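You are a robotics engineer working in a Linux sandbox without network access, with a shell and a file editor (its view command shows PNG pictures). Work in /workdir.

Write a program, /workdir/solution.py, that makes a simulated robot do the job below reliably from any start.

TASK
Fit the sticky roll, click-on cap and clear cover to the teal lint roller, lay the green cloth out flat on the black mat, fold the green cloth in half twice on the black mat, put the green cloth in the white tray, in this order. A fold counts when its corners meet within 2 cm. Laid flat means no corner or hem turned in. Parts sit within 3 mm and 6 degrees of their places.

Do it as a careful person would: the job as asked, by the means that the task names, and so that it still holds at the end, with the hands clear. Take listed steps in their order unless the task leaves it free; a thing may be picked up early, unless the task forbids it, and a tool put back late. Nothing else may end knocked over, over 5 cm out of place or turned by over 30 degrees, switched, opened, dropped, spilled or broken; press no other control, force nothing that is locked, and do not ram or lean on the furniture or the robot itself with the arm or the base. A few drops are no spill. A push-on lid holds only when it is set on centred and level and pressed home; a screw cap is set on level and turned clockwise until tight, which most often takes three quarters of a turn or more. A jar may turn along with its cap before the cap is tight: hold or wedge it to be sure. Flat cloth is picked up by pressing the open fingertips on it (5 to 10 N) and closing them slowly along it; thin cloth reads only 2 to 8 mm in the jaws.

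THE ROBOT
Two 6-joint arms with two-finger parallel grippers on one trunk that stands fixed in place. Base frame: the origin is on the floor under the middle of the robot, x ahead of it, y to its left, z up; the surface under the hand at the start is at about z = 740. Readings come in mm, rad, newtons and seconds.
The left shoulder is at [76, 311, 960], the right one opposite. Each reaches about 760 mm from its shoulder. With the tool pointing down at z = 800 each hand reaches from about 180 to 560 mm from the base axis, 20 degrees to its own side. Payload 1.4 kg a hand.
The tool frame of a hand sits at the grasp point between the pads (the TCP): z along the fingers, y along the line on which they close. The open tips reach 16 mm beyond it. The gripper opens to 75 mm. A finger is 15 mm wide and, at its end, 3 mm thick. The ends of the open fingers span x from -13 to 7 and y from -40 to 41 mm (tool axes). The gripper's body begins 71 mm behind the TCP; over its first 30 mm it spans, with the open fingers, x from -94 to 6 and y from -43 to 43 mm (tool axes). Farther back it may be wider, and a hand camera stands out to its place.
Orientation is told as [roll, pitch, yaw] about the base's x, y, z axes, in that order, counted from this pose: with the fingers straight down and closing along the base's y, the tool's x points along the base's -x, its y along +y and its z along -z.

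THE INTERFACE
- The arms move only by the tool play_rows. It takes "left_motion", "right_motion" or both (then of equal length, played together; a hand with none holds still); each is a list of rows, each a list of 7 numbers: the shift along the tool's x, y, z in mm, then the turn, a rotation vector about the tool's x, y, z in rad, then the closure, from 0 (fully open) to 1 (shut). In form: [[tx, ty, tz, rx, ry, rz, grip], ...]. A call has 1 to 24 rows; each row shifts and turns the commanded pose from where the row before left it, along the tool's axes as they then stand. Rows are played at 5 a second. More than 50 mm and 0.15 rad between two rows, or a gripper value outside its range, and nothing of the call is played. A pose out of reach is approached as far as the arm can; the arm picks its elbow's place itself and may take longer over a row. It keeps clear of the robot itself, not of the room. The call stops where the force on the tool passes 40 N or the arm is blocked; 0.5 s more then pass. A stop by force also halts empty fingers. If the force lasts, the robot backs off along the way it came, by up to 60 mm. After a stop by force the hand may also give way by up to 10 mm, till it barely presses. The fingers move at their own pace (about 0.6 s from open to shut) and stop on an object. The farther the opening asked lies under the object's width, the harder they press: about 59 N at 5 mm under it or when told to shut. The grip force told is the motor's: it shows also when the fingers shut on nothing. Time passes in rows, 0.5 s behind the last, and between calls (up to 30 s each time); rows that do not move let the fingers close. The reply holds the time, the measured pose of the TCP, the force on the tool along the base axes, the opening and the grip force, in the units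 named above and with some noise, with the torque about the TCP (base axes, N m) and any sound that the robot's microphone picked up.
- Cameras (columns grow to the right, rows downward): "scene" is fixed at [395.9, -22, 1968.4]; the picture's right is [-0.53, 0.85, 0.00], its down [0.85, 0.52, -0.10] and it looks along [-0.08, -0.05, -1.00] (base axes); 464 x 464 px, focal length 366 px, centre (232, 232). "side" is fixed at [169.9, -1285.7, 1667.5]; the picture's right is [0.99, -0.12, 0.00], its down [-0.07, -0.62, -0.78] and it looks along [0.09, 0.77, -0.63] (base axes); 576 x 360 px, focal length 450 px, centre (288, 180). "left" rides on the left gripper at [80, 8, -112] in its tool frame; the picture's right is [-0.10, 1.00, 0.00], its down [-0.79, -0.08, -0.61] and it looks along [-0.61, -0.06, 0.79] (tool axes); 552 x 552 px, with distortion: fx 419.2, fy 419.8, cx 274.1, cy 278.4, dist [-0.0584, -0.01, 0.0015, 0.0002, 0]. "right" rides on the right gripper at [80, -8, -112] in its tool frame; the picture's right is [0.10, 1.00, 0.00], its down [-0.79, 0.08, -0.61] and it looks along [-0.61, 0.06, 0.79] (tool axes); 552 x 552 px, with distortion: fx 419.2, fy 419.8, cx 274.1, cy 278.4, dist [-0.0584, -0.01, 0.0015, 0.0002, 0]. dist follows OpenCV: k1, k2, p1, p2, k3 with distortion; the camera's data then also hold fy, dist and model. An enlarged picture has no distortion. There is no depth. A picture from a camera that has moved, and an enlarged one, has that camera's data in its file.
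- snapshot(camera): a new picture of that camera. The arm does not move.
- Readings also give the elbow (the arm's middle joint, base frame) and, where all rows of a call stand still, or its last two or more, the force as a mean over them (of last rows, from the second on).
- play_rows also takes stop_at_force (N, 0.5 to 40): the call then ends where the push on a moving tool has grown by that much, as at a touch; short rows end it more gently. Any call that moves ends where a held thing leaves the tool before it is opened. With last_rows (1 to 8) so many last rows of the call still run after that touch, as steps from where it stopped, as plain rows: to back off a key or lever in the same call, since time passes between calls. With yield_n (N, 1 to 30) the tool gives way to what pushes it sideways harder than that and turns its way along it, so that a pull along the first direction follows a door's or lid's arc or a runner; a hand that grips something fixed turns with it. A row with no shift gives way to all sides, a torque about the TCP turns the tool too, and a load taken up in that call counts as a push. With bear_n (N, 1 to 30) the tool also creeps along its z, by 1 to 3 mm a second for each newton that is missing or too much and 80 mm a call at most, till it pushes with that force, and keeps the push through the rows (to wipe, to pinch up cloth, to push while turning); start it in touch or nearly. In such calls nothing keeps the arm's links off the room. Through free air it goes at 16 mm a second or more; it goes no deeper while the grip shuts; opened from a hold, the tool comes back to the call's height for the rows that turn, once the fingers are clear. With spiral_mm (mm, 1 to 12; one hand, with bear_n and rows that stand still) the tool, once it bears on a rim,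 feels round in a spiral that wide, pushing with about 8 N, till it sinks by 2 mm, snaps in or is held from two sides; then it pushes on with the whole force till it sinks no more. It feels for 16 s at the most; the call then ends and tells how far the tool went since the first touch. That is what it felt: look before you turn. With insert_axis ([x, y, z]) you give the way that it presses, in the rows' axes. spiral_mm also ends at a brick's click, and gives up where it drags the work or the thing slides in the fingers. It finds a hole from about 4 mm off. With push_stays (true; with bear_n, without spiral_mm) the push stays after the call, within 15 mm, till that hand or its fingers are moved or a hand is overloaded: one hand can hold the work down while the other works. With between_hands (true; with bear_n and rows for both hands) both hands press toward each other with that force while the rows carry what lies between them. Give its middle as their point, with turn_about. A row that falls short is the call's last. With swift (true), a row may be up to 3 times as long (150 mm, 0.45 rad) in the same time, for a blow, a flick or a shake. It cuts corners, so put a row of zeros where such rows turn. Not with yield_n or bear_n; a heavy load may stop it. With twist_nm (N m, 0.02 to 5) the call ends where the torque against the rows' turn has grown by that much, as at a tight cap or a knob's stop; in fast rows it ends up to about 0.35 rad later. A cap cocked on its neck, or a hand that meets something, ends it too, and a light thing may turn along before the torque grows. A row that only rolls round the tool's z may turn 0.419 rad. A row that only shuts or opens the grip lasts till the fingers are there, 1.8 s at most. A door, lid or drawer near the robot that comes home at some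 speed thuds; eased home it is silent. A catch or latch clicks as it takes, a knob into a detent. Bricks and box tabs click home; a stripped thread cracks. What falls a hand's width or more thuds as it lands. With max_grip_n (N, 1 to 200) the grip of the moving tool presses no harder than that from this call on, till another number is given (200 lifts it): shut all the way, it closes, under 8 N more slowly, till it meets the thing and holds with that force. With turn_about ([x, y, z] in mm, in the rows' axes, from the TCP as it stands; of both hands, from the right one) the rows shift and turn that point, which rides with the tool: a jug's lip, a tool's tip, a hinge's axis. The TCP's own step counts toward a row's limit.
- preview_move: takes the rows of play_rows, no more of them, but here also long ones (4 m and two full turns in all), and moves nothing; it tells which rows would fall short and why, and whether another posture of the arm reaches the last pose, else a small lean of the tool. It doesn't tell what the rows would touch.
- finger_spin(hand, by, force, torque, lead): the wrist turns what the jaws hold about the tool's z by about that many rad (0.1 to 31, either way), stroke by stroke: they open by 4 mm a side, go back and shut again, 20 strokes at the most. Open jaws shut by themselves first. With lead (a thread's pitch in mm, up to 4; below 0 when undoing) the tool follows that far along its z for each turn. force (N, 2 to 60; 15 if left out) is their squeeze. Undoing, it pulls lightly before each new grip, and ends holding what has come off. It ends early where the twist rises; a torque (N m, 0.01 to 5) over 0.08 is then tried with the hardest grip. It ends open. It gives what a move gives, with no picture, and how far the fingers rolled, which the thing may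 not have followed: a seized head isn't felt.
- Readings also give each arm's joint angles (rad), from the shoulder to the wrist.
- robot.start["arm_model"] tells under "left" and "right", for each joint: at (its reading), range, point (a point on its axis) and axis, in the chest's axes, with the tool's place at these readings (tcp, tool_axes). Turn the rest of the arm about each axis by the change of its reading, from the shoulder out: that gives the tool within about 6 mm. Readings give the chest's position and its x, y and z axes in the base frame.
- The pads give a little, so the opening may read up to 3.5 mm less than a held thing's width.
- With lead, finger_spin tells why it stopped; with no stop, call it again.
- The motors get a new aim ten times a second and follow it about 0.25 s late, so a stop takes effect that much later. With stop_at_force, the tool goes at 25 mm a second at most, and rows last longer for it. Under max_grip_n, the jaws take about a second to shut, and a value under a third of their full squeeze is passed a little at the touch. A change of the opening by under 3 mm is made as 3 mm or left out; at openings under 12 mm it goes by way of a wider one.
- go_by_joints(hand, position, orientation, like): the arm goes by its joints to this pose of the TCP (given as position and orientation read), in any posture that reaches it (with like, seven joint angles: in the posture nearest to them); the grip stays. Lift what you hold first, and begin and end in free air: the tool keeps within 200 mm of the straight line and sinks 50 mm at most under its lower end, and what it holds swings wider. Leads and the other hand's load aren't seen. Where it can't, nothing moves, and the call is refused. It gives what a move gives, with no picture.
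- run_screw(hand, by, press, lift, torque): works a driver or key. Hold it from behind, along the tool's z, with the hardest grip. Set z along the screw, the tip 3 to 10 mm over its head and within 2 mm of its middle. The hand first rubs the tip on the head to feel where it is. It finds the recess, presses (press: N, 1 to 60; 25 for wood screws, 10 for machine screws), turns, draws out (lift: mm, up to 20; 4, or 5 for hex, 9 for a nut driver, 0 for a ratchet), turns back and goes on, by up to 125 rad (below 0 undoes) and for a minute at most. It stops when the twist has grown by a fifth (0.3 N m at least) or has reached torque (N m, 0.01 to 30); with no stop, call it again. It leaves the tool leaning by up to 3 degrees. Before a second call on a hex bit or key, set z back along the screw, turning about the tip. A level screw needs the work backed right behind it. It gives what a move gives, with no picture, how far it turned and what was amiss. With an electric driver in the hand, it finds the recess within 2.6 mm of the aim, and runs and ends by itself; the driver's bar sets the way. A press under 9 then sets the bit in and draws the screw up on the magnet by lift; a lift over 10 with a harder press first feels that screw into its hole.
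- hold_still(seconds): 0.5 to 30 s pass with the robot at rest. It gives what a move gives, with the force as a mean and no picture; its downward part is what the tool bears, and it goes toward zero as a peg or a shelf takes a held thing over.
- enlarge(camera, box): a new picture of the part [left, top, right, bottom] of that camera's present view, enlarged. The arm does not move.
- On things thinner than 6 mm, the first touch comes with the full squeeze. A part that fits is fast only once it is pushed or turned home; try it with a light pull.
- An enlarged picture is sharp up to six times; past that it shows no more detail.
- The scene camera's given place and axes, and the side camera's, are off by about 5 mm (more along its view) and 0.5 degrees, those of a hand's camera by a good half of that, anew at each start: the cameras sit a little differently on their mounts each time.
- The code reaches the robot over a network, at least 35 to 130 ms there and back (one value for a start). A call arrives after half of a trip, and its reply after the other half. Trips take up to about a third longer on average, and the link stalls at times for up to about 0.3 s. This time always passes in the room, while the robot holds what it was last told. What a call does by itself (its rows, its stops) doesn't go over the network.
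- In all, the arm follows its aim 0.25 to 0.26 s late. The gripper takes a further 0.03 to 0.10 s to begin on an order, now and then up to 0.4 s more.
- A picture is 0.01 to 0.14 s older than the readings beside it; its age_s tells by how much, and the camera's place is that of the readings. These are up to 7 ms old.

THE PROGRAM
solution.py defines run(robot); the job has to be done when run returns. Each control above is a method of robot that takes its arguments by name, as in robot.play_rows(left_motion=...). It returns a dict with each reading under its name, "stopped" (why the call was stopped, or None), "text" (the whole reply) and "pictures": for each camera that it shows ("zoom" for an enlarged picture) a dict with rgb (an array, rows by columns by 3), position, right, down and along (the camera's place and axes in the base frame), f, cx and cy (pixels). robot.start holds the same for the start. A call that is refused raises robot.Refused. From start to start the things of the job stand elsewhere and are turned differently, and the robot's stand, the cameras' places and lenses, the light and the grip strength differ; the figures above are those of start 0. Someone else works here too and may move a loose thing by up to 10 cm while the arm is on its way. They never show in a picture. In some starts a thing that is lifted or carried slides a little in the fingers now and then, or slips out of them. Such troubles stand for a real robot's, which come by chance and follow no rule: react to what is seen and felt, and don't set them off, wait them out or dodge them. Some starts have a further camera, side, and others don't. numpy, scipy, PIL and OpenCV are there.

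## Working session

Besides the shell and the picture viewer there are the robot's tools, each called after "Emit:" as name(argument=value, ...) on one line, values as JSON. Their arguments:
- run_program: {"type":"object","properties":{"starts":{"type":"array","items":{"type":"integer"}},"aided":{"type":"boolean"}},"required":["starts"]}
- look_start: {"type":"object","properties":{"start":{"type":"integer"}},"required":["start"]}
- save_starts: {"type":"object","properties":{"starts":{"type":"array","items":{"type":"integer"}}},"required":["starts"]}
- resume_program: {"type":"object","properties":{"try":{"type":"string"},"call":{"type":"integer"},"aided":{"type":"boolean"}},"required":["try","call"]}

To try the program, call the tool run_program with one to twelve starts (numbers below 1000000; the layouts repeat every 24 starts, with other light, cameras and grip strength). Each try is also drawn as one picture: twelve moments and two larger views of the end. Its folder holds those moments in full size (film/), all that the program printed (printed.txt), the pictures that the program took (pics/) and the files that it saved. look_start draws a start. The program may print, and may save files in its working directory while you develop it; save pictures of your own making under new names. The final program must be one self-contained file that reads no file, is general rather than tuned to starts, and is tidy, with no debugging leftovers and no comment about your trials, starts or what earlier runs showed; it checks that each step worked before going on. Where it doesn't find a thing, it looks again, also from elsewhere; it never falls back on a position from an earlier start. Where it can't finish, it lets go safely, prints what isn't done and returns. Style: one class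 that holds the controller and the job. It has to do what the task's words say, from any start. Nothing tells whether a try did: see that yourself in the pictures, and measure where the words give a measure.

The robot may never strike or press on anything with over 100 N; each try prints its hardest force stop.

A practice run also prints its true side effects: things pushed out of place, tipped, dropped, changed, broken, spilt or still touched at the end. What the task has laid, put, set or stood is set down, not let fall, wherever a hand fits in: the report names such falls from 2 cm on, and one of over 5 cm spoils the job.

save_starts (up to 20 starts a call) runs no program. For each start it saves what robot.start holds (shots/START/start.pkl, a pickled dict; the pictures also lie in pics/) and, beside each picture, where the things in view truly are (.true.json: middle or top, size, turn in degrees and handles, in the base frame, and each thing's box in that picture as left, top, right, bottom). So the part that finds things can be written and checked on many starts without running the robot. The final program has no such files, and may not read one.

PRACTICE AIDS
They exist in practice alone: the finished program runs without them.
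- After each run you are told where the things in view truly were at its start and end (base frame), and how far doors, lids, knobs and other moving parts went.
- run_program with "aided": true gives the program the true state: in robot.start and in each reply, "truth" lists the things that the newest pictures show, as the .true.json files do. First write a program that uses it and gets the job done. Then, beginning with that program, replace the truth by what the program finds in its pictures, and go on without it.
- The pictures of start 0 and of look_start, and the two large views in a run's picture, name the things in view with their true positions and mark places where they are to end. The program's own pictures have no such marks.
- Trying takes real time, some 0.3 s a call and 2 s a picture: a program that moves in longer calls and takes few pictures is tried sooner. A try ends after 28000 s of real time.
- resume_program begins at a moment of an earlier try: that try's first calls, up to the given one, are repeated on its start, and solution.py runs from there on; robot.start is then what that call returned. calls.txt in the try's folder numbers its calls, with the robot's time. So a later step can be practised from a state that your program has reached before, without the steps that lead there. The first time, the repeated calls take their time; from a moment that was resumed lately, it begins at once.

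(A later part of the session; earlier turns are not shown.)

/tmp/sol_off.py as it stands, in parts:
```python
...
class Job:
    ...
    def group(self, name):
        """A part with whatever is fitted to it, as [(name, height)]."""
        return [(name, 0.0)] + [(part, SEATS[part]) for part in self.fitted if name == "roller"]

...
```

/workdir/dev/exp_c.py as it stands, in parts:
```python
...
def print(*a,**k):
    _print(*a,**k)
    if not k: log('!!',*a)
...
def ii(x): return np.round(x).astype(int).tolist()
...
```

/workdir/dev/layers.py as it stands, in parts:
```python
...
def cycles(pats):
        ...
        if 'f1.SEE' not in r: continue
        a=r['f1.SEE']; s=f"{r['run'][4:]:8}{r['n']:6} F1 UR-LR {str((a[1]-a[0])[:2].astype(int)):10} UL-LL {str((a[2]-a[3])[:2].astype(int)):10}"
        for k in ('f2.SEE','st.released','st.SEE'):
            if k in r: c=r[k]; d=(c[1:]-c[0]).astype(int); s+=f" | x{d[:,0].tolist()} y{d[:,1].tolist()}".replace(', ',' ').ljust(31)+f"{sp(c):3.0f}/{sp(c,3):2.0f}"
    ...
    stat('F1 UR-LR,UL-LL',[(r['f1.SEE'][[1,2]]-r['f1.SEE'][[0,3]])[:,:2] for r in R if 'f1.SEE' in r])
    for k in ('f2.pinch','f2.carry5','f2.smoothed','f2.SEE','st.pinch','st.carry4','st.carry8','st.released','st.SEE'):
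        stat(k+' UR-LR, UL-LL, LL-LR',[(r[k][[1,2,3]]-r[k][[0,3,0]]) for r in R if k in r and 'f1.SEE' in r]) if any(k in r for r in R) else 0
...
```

View /workdir/dev/t.png

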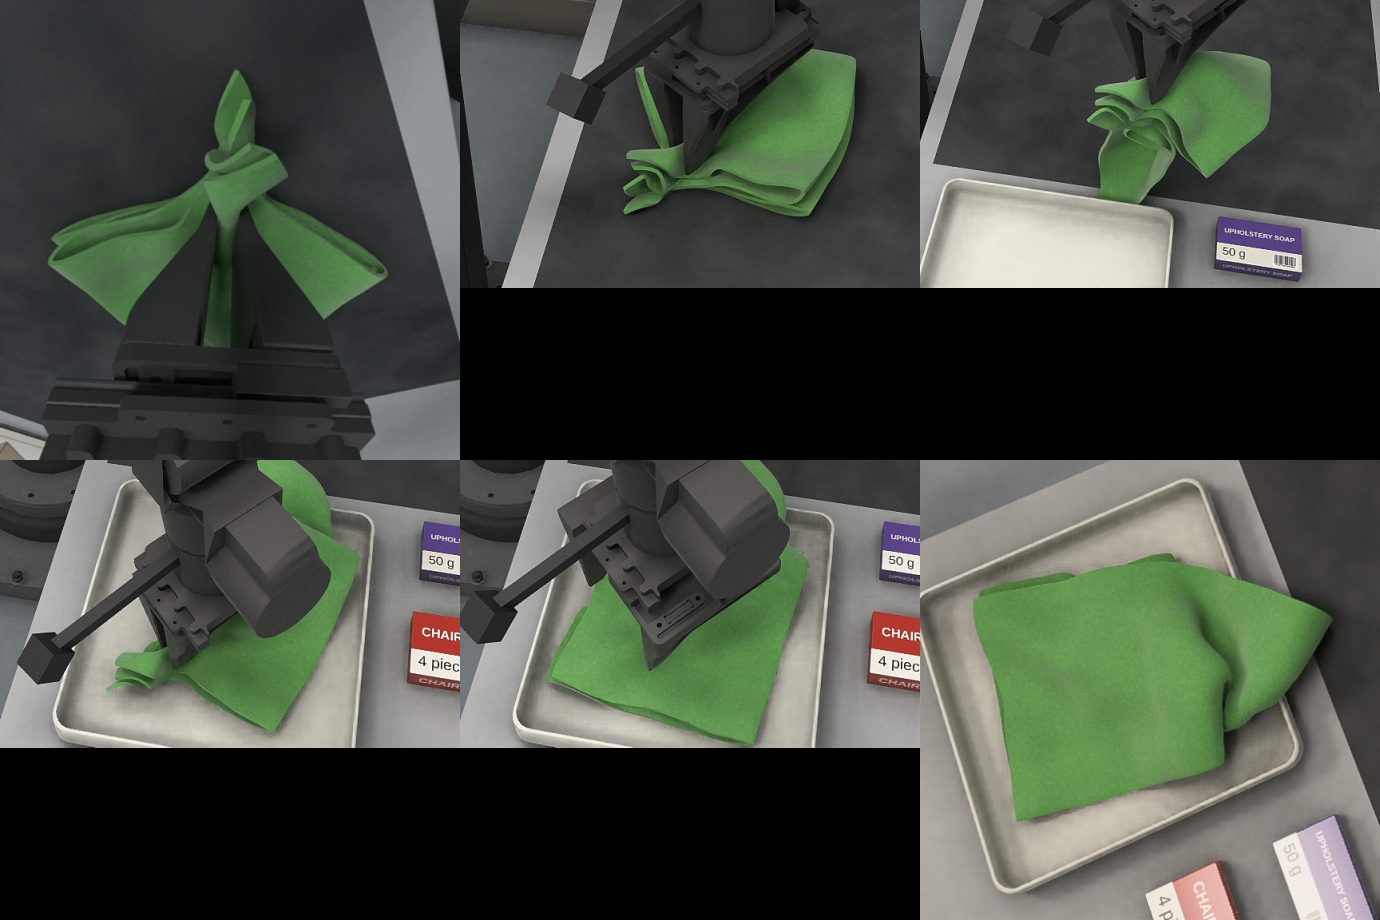

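```bash
cd /workdir && cat > dev/x.py <<'P'
import sys; sys.path.insert(0,'dev')
from layers import *
R=[r for r in cycles(['061*']) if 'st.SEE' in r and 'f2.SEE' in r]
M=np.array([[1,1],[-1,1]])/2**.5
for r in R:
    s=f"{r['run'][4:]:8}"
    m0=None
    for k in ('f2.SEE','st.pinch','st.released','st.SEE'):
        c=r[k]; 
        if k=='st.pinch': tip=np.array(ast.literal_eval(re.search(r"[\d.]+, (\[[-\d, ]+\])",r['Lst.pinch']).group(1)))
        d=(c[:,:2]-c[:,:2].mean(0))@M.T
        s+=f" | i{ii(d[:,0]) if 0 else d[:,0].round().astype(int).tolist()} a{d[:,1].round().astype(int).tolist()}".replace(', ',' ').ljust(34)
    print(s,re.search(r"'r', ([\d.]+)",r['Lst.pinch']).group(1),((r['f2.SEE'][:,:2].mean(0)-tip[:2])@M.T).round(),(r['st.released'][:,2]-744).astype(int))
def rel(k): return np.array([(r[k][:,:2]-r[k][:,:2].mean(0))@M.T for r in R])
a,b=rel('f2.SEE'),rel('st.SEE')
for ax in (0,1):
    print('ia'[ax],'mean',a[...,ax].mean(0),b[...,ax].mean(0),'sd',a[...,ax].std(0),b[...,ax].std(0),'slope',[round(np.polyfit(a[:,k,ax],b[:,k,ax],1)[0],2) for k in range(4)],'res',[round(np.std(b[:,k,ax]-np.polyval(np.polyfit(a[:,k,ax],b[:,k,ax],1),a[:,k,ax])),1) for k in range(4)])
P
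python3 dev/x.py
```

```text
start0   | i[-3 -2 0 5] a[0 1 -4 3]        | i[-2 1 -3 5] a[2 -2 -5 5]       | i[2 -1 -3 2] a[2 1 -4 2]        | i[2 -1 -2 1] a[1 1 -5 4]        11.0 [-24.  12.] [ 6  9 17 20]
start0   | i[2 -8 -8 14] a[10 4 0 -14]     | i[-1 -4 -5 10] a[2 3 -4 -1]     | i[7 -5 -8 6] a[15 2 -5 -11]     | i[7 -5 -9 7] a[15 2 -5 -12]     7.6 [-14.  -1.] [ 2  8  6 16]
start0   | i[2 -1 -6 6] a[6 5 -7 -5]       | i[1 0 -3 2] a[2 1 -1 -2]        | i[1 -1 -4 3] a[6 -1 -8 4]       | i[1 -1 -3 2] a[6 -2 -8 4]       6.8 [-13.   5.] [ 4 10 10 21]
start0   | i[2 -4 -4 5] a[-1 0 -1 2]       | i[1 -4 1 3] a[-6 -1 4 2]        | i[0 -2 -3 4] a[2 -1 -4 3]       | i[0 -1 -3 4] a[2 -1 -5 4]       9.9 [-22.  10.] [ 2 10 13 18]
start0   | i[-1 -4 -2 7] a[-2 -2 -7 11]    | i[-2 -5 -1 8] a[0 3 -5 3]       | i[2 -5 -2 5] a[-10 0 -2 12]     | i[3 -4 -4 5] a[-11 0 -3 14]     8.7 [-17.   5.] [ 2 13 17 20]
start14  | i[-1 1 -2 2] a[3 -5 -2 5]       | i[-1 -1 -3 5] a[3 -2 -7 7]      | i[1 0 -2 1] a[-1 -5 -1 7]       | i[1 1 -2 0] a[-3 -6 -2 11]      10.1 [-23.  16.] [13 14 19 24]
start14  | i[-2 3 -2 1] a[3 -8 1 5]        | i[-1 2 -4 2] a[7 -5 -4 1]       | i[-2 6 -4 0] a[1 -8 -1 8]       | i[-2 5 -3 0] a[4 -13 -1 10]     9.8 [-21.   1.] [11  8 20 21]
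start14  | i[-2 -1 1 3] a[-1 -4 2 3]       | i[-4 2 3 -1] a[4 -6 -1 3]       | i[-1 1 1 -1] a[-3 -6 0 9]       | i[0 1 1 -1] a[-5 -7 2 10]       9.0 [-23.  -1.] [ 3 21 20 28]
start14  | i[1 3 -3 -2] a[-3 -7 -2 11]     | i[2 2 -5 1] a[2 -1 -7 5]        | i[3 3 -4 -2] a[-5 -4 -2 11]     | i[3 2 -5 -1] a[-9 -4 -1 15]     9.0 [-16.   8.] [10 20 29 35]
start14  | i[-3 -1 -1 4] a[7 10 -17 -1]    | i[-2 -1 0 3] a[3 2 -3 -2]       | i[3 1 -3 -1] a[-6 12 -11 5]     | i[2 1 -2 -1] a[-5 13 -14 6]     7.0 [-14.  13.] [13 17 17 34]
start18  | i[-5 -3 2 6] a[1 1 -10 8]       | i[-4 -2 4 2] a[-4 0 -2 5]       | i[1 -2 1 1] a[-9 1 -7 15]       | i[1 -2 0 1] a[-11 0 -7 19]      9.4 [-22.  -0.] [ 2 19 22 15]
start18  | i[-2 -3 -5 10] a[0 -2 3 -1]     | i[-3 -7 -1 10] a[2 -3 0 1]      | i[-5 -3 -1 9] a[-4 -3 4 3]      | i[-4 -2 -2 8] a[-4 -2 4 2]      7.5 [-18.   0.] [ 4 15 19 33]
start18  | i[4 -2 -4 2] a[2 4 -5 -1]       | i[3 -1 -4 2] a[-1 1 -1 0]       | i[8 3 -8 -3] a[2 7 -5 -5]       | i[7 3 -7 -4] a[3 7 -5 -5]       10.1 [-21.   1.] [ 4 10 25 29]
start18  | i[8 -3 -10 5] a[3 9 -3 -9]      | i[7 -3 -7 3] a[2 0 -1 -2]       | i[7 -2 -7 2] a[4 -1 -4 1]       | i[7 -2 -6 1] a[5 -2 -5 2]       6.6 [-12.   5.] [ 2  7  9 22]
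start18  | i[4 4 -8 0] a[12 1 -8 -5]       | i[5 3 -9 1] a[1 0 -2 2]         | i[9 5 -11 -3] a[-4 -6 1 9]      | i[8 5 -10 -4] a[-4 -8 1 11]     8.6 [-15.   5.] [ 6 11 14 15]
start19  | i[4 5 -5 -4] a[7 8 -11 -5]      | i[3 6 -1 -8] a[1 1 -7 5]        | i[4 5 -3 -7] a[3 4 -9 2]        | i[5 6 -5 -6] a[4 5 -9 1]        8.4 [-16. -11.] [ 4 15 29 29]
start19  | i[10 13 -11 -11] a[10 3 -9 -4]  | i[8 11 -12 -8] a[-5 -3 3 5]     | i[9 12 -11 -10] a[5 -2 -4 1]    | i[9 12 -10 -11] a[6 -3 -5 2]    8.0 [-13.   7.] [ 2  8 10 11]
start21  | i[1 -3 -1 3] a[0 0 -3 3]        | i[1 -4 3 0] a[-6 -2 2 5]        | i[2 -3 0 1] a[2 -2 -6 6]        | i[3 -3 -1 1] a[2 -2 -7 7]       9.1 [-24. -19.] [ 2  6 17 22]
start21  | i[-3 -1 -3 7] a[7 11 -19 1]     | i[-8 -5 -1 13] a[1 2 -4 1]      | i[-4 -4 -3 10] a[7 0 -13 5]     | i[-3 -3 -3 8] a[8 0 -14 6]      7.4 [-11. -10.] [ 2 11 17 26]
start21  | i[1 -3 -7 10] a[10 6 -7 -10]    | i[-1 -1 -6 8] a[2 4 -2 -3]      | i[5 -3 -8 7] a[-3 2 -2 3]       | i[5 -3 -7 6] a[-3 2 -2 4]       8.2 [-18.  -7.] [ 4  4 12 17]
start5   | i[-5 -4 2 7] a[1 2 -9 7]        | i[-6 0 0 6] a[4 -2 -8 6]        | i[-2 -1 -2 5] a[-2 6 -5 2]      | i[-3 0 -2 5] a[2 5 -7 1]        8.0 [-24.  10.] [10 27 30 40]
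start5   | i[0 0 -2 2] a[4 0 -5 1]         | i[-3 3 -6 6] a[-5 4 -1 3]       | i[1 0 -3 3] a[16 -4 -7 -5]      | i[2 -1 -4 3] a[16 -4 -7 -6]     9.6 [-22.  -0.] [ 2  6 15 21]
start5   | i[-5 -1 -2 9] a[3 10 -21 8]     | i[-2 0 -4 6] a[1 1 -3 1]        | i[-8 3 -2 8] a[3 4 -18 11]      | i[-7 1 -2 8] a[5 1 -19 13]      6.8 [-14.  15.] [ 5 27 18 26]
start5   | i[-2 -1 1 3] a[2 -1 -7 5]       | i[-4 -1 0 5] a[-6 -3 -4 12]     | i[0 -2 -1 2] a[14 -6 -8 1]      | i[1 -2 -1 2] a[14 -7 -9 2]      10.0 [-25.  -2.] [ 4  6 15 16]
start5   | i[-3 -5 -6 14] a[8 0 4 -11]     | i[-2 -6 -7 16] a[5 1 -3 -4]     | i[-3 -4 -7 14] a[4 -3 4 -5]     | i[-3 -4 -7 13] a[3 -4 5 -4]     8.4 [-17.  -4.] [16 17 26 24]
i mean [ 0.  -0.9 -3.4  4.3] [ 1.9  0.2 -4.   1.9] sd [3.8 4.  3.6 5.2] [4.  3.8 2.9 5. ] slope [np.float64(0.85), np.float64(0.88), np.float64(0.67), np.float64(0.89)] res [np.float64(2.4), np.float64(1.5), np.float64(1.6), np.float64(2.0)]
a mean [ 3.7  1.9 -5.9  0.3] [ 1.6 -1.1 -5.2  4.7] sd [4.2 5.1 6.2 6.7] [7.2 5.2 5.5 7. ] slope [np.float64(0.62), np.float64(0.7), np.float64(0.76), np.float64(0.74)] res [np.float64(6.7), np.float64(3.9), np.float64(2.8), np.float64(5.0)]
```

```bash
cd /workdir && cat > dev/x.py <<'P'
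import sys; sys.path.insert(0,'dev')
from layers import *
np.set_printoptions(precision=2)
R=[r for r in cycles(['061*','040*']) if 'f2.SEE' in r and 'f1.SEE' in r and 'f2.carry5' in r]
rows=[]
for r in R:
    tp=lambda k: np.array(ast.literal_eval(re.search(r"[\d.]+, (\[[-\d, ]+\])",r['L'+k]).group(1)),float)
    a,p,c4,c5,e=r['f1.SEE'],r['f2.pinch'],r['f2.carry4'],r['f2.carry5'],r['f2.SEE']
    lw=a[2:].mean(0)[:2]-a[:2].mean(0)[:2]; lw/=np.linalg.norm(lw); M=np.array([[lw[1],-lw[0]],lw])
    T=lambda x:(np.asarray(x)[...,:2]-a[0,:2])@M.T
    w=float(re.search(r"'r', ([\d.]+)",r['Lf2.pinch']).group(1)); w4=float(re.search(r"\(([\d.]+), \[",r['Lf2.carry4']).group(1))
    A,P,C4,C5,E=map(T,(a,p,c4,c5,e)); tP,t5=T(tp('f2.pinch')),T(tp('f2.carry5'))
    tg=T(ast.literal_eval(re.search(r"(\[[-\d, ]+\])",r.get('Lf2.targets','[0,0]')).group(1))) if 0 else t5
    taut=tP[1]-P[:2,1].mean(); land=t5[1]-C5[:2,1].mean()
    d=E[2:].mean(0)-E[:2].mean(0)
    rot=C5[:2,0].mean()-A[:2,0].mean()
    rows.append([taut,land,w,w4,tP[1]-A[2:,1].mean(),P[:2,1].mean()-A[:2,1].mean(),C5[:2,1].mean()-P[:2,1].mean(),E[:2,1].mean()-C5[:2,1].mean(),tP[0]-A[2:,0].mean(),t5[0]-C5[:2,0].mean(),rot,P[2:,0].mean()-A[2:,0].mean(),A[2,1]-A[3,1],*d])
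    print(r['run'][:11].ljust(11),np.round(rows[-1]).astype(int))
X=np.array(rows); names='taut land w w4 tipin edgeP edge5 edgeE px lx rot pinchx stag dx dy'.split()
print(names); print('mean',X.mean(0)); print('sd',X.std(0))
for t in (-2,-1): print(names[t],dict(zip(names,np.round([np.corrcoef(X[:,k],X[:,t])[0,1] for k in range(X.shape[1])],2).tolist())))
def fit(t,ks):
    A=np.c_[X[:,[names.index(k) for k in ks]],np.ones(len(X))]; b=np.linalg.lstsq(A,X[:,t],rcond=None)[0]; print(names[t],ks,b,'res',np.std(X[:,t]-A@b).round(1))
fit(-1,['taut']);fit(-1,['taut','land']);fit(-1,['taut','land','w4']);fit(-1,['taut','land','edgeE']);fit(-1,['taut','land','dx']);fit(-1,['tipin','land']);fit(-2,['px','lx']);fit(-2,['px','lx','rot']);fit(-2,['px','lx','pinchx'])
P
python3 dev/x.py
```

```text
040_start50 [271  60   6   6 -35   9   8  -5  66  73  -3  12  -9   4  -3]
040_start51 [272  55   6   5 -28  13   2  -7  74  70  -1  26 -11  -4  -1]
040_start55 [269  57  13   5 -34  13   2  -4  67  72  -2  22  -9   9  -5]
040_start59 [271  55   9   6 -34  10   5  -2  66  71  -2  19 -14   6  -5]
040_start61 [270  53   6   6 -33  13  10   0  65  78  -7  22 -15  15  -9]
040_start61 [273  56   6   6 -32   8   4   0  71  68   0  17 -14  -7   5]
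040_start62 [270  53   8   6 -34  11   4   0  69  69  -1  16  -9   0   6]
061_start0  [265  54   8   7 -41   8   4   0  67  70   0  21  -5   4   3]
061_start0  [269  53   6   6 -29  15  -1   0  59  70  -3  21 -13  15  -6]
061_start0  [266  49  10   6 -34  15   1   0  67  69  -3  19  -8   8  -8]
061_start0  [269  58   6   5 -37   8   4   0  69  69   0  17  -7   0   2]
061_start0  [266  55   6   5 -37  11   1   0  67  69   0  22  -5   1   6]
061_start14 [269  58   7   6 -39   7   7  -2  69  68   0  19  -8  -2   2]
061_start14 [270  58   7   7 -36   8   4  -1  67  66  -1  19  -9  -4   3]
061_start14 [269  59   6   6 -39   2   2  -2  68  68   1  22 -10  -1   6]
061_start14 [265  58   7   7 -42   9   4  -1  67  63   2  19  -6 -10   3]
061_start14 [259  56   8   8 -37  13   4   0  64  75  -5  25 -10  15  -9]
061_start18 [270  53   5   5 -35   9   3   0  66  70  -1  21  -6   7   4]
061_start18 [265  52   6   6 -33  13   2   0  64  74  -2  24 -15   2   5]
061_start18 [268  51   8   7 -37  12   1   0  66  68   0  25  -4   3  -5]
061_start18 [270  47   5   5 -27  15   0   4  65  69  -2  23 -17   4 -12]
061_start18 [269  46  13  13 -29  17   0   0  68  71  -3  20  -9   2 -15]
061_start19 [273  59   7   7 -37   5  21  -4  70  72  -2  24  -4   4 -18]
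061_start19 [258  43   7   7 -43  12  35  -2  65  68  -3  23  -6  -8 -25]
061_start21 [267  55   7   6 -42   6   8  -1  70  73   1  23  -5   2   1]
061_start21 [264  55   7   6 -45   8  10   0  69  59  10  21  -3 -13  -1]
061_start21 [264  48   7   6 -38  12  11  -1  61  74  -6  21  -1  15 -10]
061_start21 [262  52   7   7 -42   8  11  -1  58  69  -1  24  -8  13 -10]
061_start5  [270  54   6   6 -40   8   7   0  64  71  -2  12  -3   8   4]
061_start5  [268  57   7   6 -36  13   3  -1  68  73  -1  16  -4   3  -3]
061_start5  [263  50   7   6 -37  15   4   0  59  75  -6  17  -2  14  -3]
061_start5  [271  54  12   8 -38   7   7   0  65  70  -1  17  -5   3   2]
061_start5  [263  49   8   6 -40   7   2   0  57  67  -1  20 -14  11   1]
['taut', 'land', 'w', 'w4', 'tipin', 'edgeP', 'edge5', 'edgeE', 'px', 'lx', 'rot', 'pinchx', 'stag', 'dx', 'dy']
mean [267.5   53.6    7.43   6.44 -36.37  10.34   5.8   -0.92  65.92  70.07  -1.37  20.25  -8.08   3.66  -2.9 ]
sd [3.7  4.   1.88 1.32 4.25 3.38 6.64 1.87 3.76 3.49 2.9  3.42 4.15 7.34 7.46]
dx {'taut': -0.16, 'land': -0.23, 'w': 0.1, 'w4': -0.04, 'tipin': 0.19, 'edgeP': 0.31, 'edge5': -0.18, 'edgeE': 0.2, 'px': -0.67, 'lx': 0.71, 'rot': -0.74, 'pinchx': 0.08, 'stag': -0.1, 'dx': 1.0, 'dy': -0.24}
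dy {'taut': 0.26, 'land': 0.51, 'w': -0.2, 'w4': -0.3, 'tipin': -0.09, 'edgeP': -0.41, 'edge5': -0.59, 'edgeE': 0.05, 'px': 0.19, 'lx': -0.26, 'rot': 0.42, 'pinchx': -0.36, 'stag': -0.01, 'dx': -0.24, 'dy': 1.0}
dy ['taut'] [   0.53 -145.03] res 7.2
dy ['taut', 'land'] [  0.11   0.9  -79.94] res 6.4
dy ['taut', 'land', 'w4'] [  0.13   0.8   -1.03 -73.05] res 6.3
dy ['taut', 'land', 'edgeE'] [   0.15    1.14    1.3  -102.58] res 6.0
dy ['taut', 'land', 'dx'] [  0.09   0.86  -0.12 -72.45] res 6.4
dy ['tipin', 'land'] [ -0.04   0.94 -54.58] res 6.4
dx ['px', 'lx'] [ -1.09   1.25 -12.14] res 3.3
dx ['px', 'lx', 'rot'] [-1.06  1.15 -0.16 -7.21] res 3.3
dx ['px', 'lx', 'pinchx'] [ -1.09   1.24   0.11 -13.73] res 3.3
```

```bash
cd /workdir && sed -i "s/^X=np.array(rows);/X=np.array([x for x in rows if x[6]<20]);/" dev/x.py && echo "fit(-1,['land']);fit(-1,['land','edge5']);fit(-1,['land','rot']);fit(-1,['land','rot','edge5','taut']);fit(-1,['land','px','lx']);fit(-1,['land','px','lx','edge5']);fit(-1,['land','px','lx','edge5','stag','taut'])" >> dev/x.py; python3 dev/x.py | tail -20; grep -A9 "pinch \['second_fold'\]" runs/061_start19/log.txt | cut -c1-190 | head -24
```

```text
mean [267.6   53.76   7.46   6.41 -36.15  10.46   4.38  -0.78  65.83  70.06  -1.31  20.03  -8.28   4.03  -1.71]
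sd [3.27 3.54 1.94 1.36 4.22 3.34 3.26 1.83 3.8  3.57 2.98 3.41 4.19 7.27 5.92]
dx {'taut': -0.34, 'land': -0.44, 'w': 0.08, 'w4': -0.04, 'tipin': 0.12, 'edgeP': 0.35, 'edge5': 0.07, 'edgeE': 0.18, 'px': -0.73, 'lx': 0.72, 'rot': -0.8, 'pinchx': 0.13, 'stag': -0.08, 'dx': 1.0, 'dy': -0.52}
dy {'taut': 0.2, 'land': 0.53, 'w': -0.32, 'w4': -0.34, 'tipin': -0.33, 'edgeP': -0.64, 'edge5': -0.07, 'edgeE': -0.17, 'px': 0.31, 'lx': -0.35, 'rot': 0.47, 'pinchx': -0.28, 'stag': 0.13, 'dx': -0.52, 'dy': 1.0}
dy ['taut'] [  0.36 -99.  ] res 5.8
dy ['taut', 'land'] [  0.15   0.86 -87.63] res 5.0
dy ['taut', 'land', 'w4'] [  0.14   0.76  -0.82 -74.48] res 4.9
dy ['taut', 'land', 'edgeE'] [   0.19    0.99    0.51 -105.47] res 4.9
dy ['taut', 'land', 'dx'] [ -0.01   0.63  -0.29 -31.16] res 4.6
dy ['tipin', 'land'] [ -0.25   0.8  -53.56] res 4.9
dx ['px', 'lx'] [-1.15  1.18 -2.54] res 2.8
dx ['px', 'lx', 'rot'] [-1.04  0.79 -0.59 16.8 ] res 2.6
dx ['px', 'lx', 'pinchx'] [-1.15  1.17  0.19 -5.81] res 2.7
dy ['land'] [  0.89 -49.62] res 5.0
dy ['land', 'edge5'] [  0.96  -0.36 -51.94] res 4.9
dy ['land', 'rot'] [  0.69   0.62 -37.75] res 4.7
dy ['land', 'rot', 'edge5', 'taut'] [  0.73   0.62  -0.31   0.11 -68.84] res 4.6
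dy ['land', 'px', 'lx'] [  0.76   0.11  -0.4  -21.78] res 4.8
dy ['land', 'px', 'lx', 'edge5'] [  0.84   0.06  -0.37  -0.29 -23.95] res 4.7
dy ['land', 'px', 'lx', 'edge5', 'stag', 'taut'] [  0.85  -0.05  -0.35  -0.38   0.26   0.21 -72.29] res 4.6
#371 t=671 r=860  pinch ['second_fold'] [('r', 7.3, [322, 118, 739], [3, 7])] [[279, 151, 742], [263, -159, 744], [263, -157, 749], [271, 150, 759]] open 0.47 top 770
#372 t=675 r=869   carry 4 [(7.0, [329, -69, 794])] [[291, -29, 797], [260, -138, 744], [260, -135, 748], [276, -37, 813]] open 0.24 top 823
#373 t=675 r=870   farthest right [ 332.3 -136.6]
#374 t=677 r=874   carry 5 [(7.0, [330, -75, 756])] [[288, -38, 760], [260, -138, 743], [260, -136, 748], [272, -53, 778]] open 0.23 top 785
#376 t=679 r=877  targets {'right': [330, -81]}
#377 t=680 r=880    opened [[267, -47, 775], [260, -142, 742], [260, -140, 747], [262, -62, 782]] open 0.23 top 782
#380 t=685 r=887  smoothed [[263, -156, 748], [259, -142, 742], [259, -140, 745], [265, -161, 744]] open 0.26 top 771
#386 t=693 r=897  patted [[262, -156, 748], [259, -142, 742], [259, -140, 745], [265, -161, 744]] open 0.26 top 771
#389 t=698 r=901 SEE A=25.7 sides [164, 159, 158, 161] stray 5.9 [[262, -156, 748], [259, -142, 742], [259, -140, 745], [265, -161, 744]] open 0.26 top 771
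   gaps [3.4 5.4]
--
#510 t=943 r=1305  pinch ['second_fold'] [('r', 6.6, [322, 113, 736], [5, 7])] [[271, 149, 760], [280, -148, 760], [266, -151, 744], [284, 152, 747]] open 0.46 top 772
#511 t=947 r=1315   carry 4 [(6.6, [335, -70, 794])] [[276, -45, 817], [278, -114, 760], [264, -116, 744], [295, -33, 810]] open 0.24 top 822
#512 t=947 r=1316   farthest right [ 338.  -123.5]
#513 t=949 r=1320   carry 5 [(6.6, [336, -67, 757])] [[276, -42, 780], [278, -114, 760], [264, -116, 744], [293, -32, 773]] open 0.24 top 785
#513 t=949 r=1320  targets {'right': [335, -68]}
#514 t=950 r=1323    opened [[266, -58, 793], [278, -114, 760], [264, -116, 744], [273, -37, 778]] open 0.24 top 793
#517 t=955 r=1332  smoothed [[263, -145, 742], [271, -119, 744], [264, -116, 743], [261, -141, 746]] open 0.28 top 767
#523 t=964 r=1339  patted [[263, -145, 742], [271, -119, 744], [264, -116, 743], [260, -141, 747]] open 0.29 top 767
#526 t=968 r=1343 SEE A=27.2 sides [171, 158, 173, 159] stray 5.1 [[263, -145, 742], [271, -119, 744], [264, -116, 743], [260, -141, 747]] open 0.29 top 767
   gaps [3.9 6.2]
```

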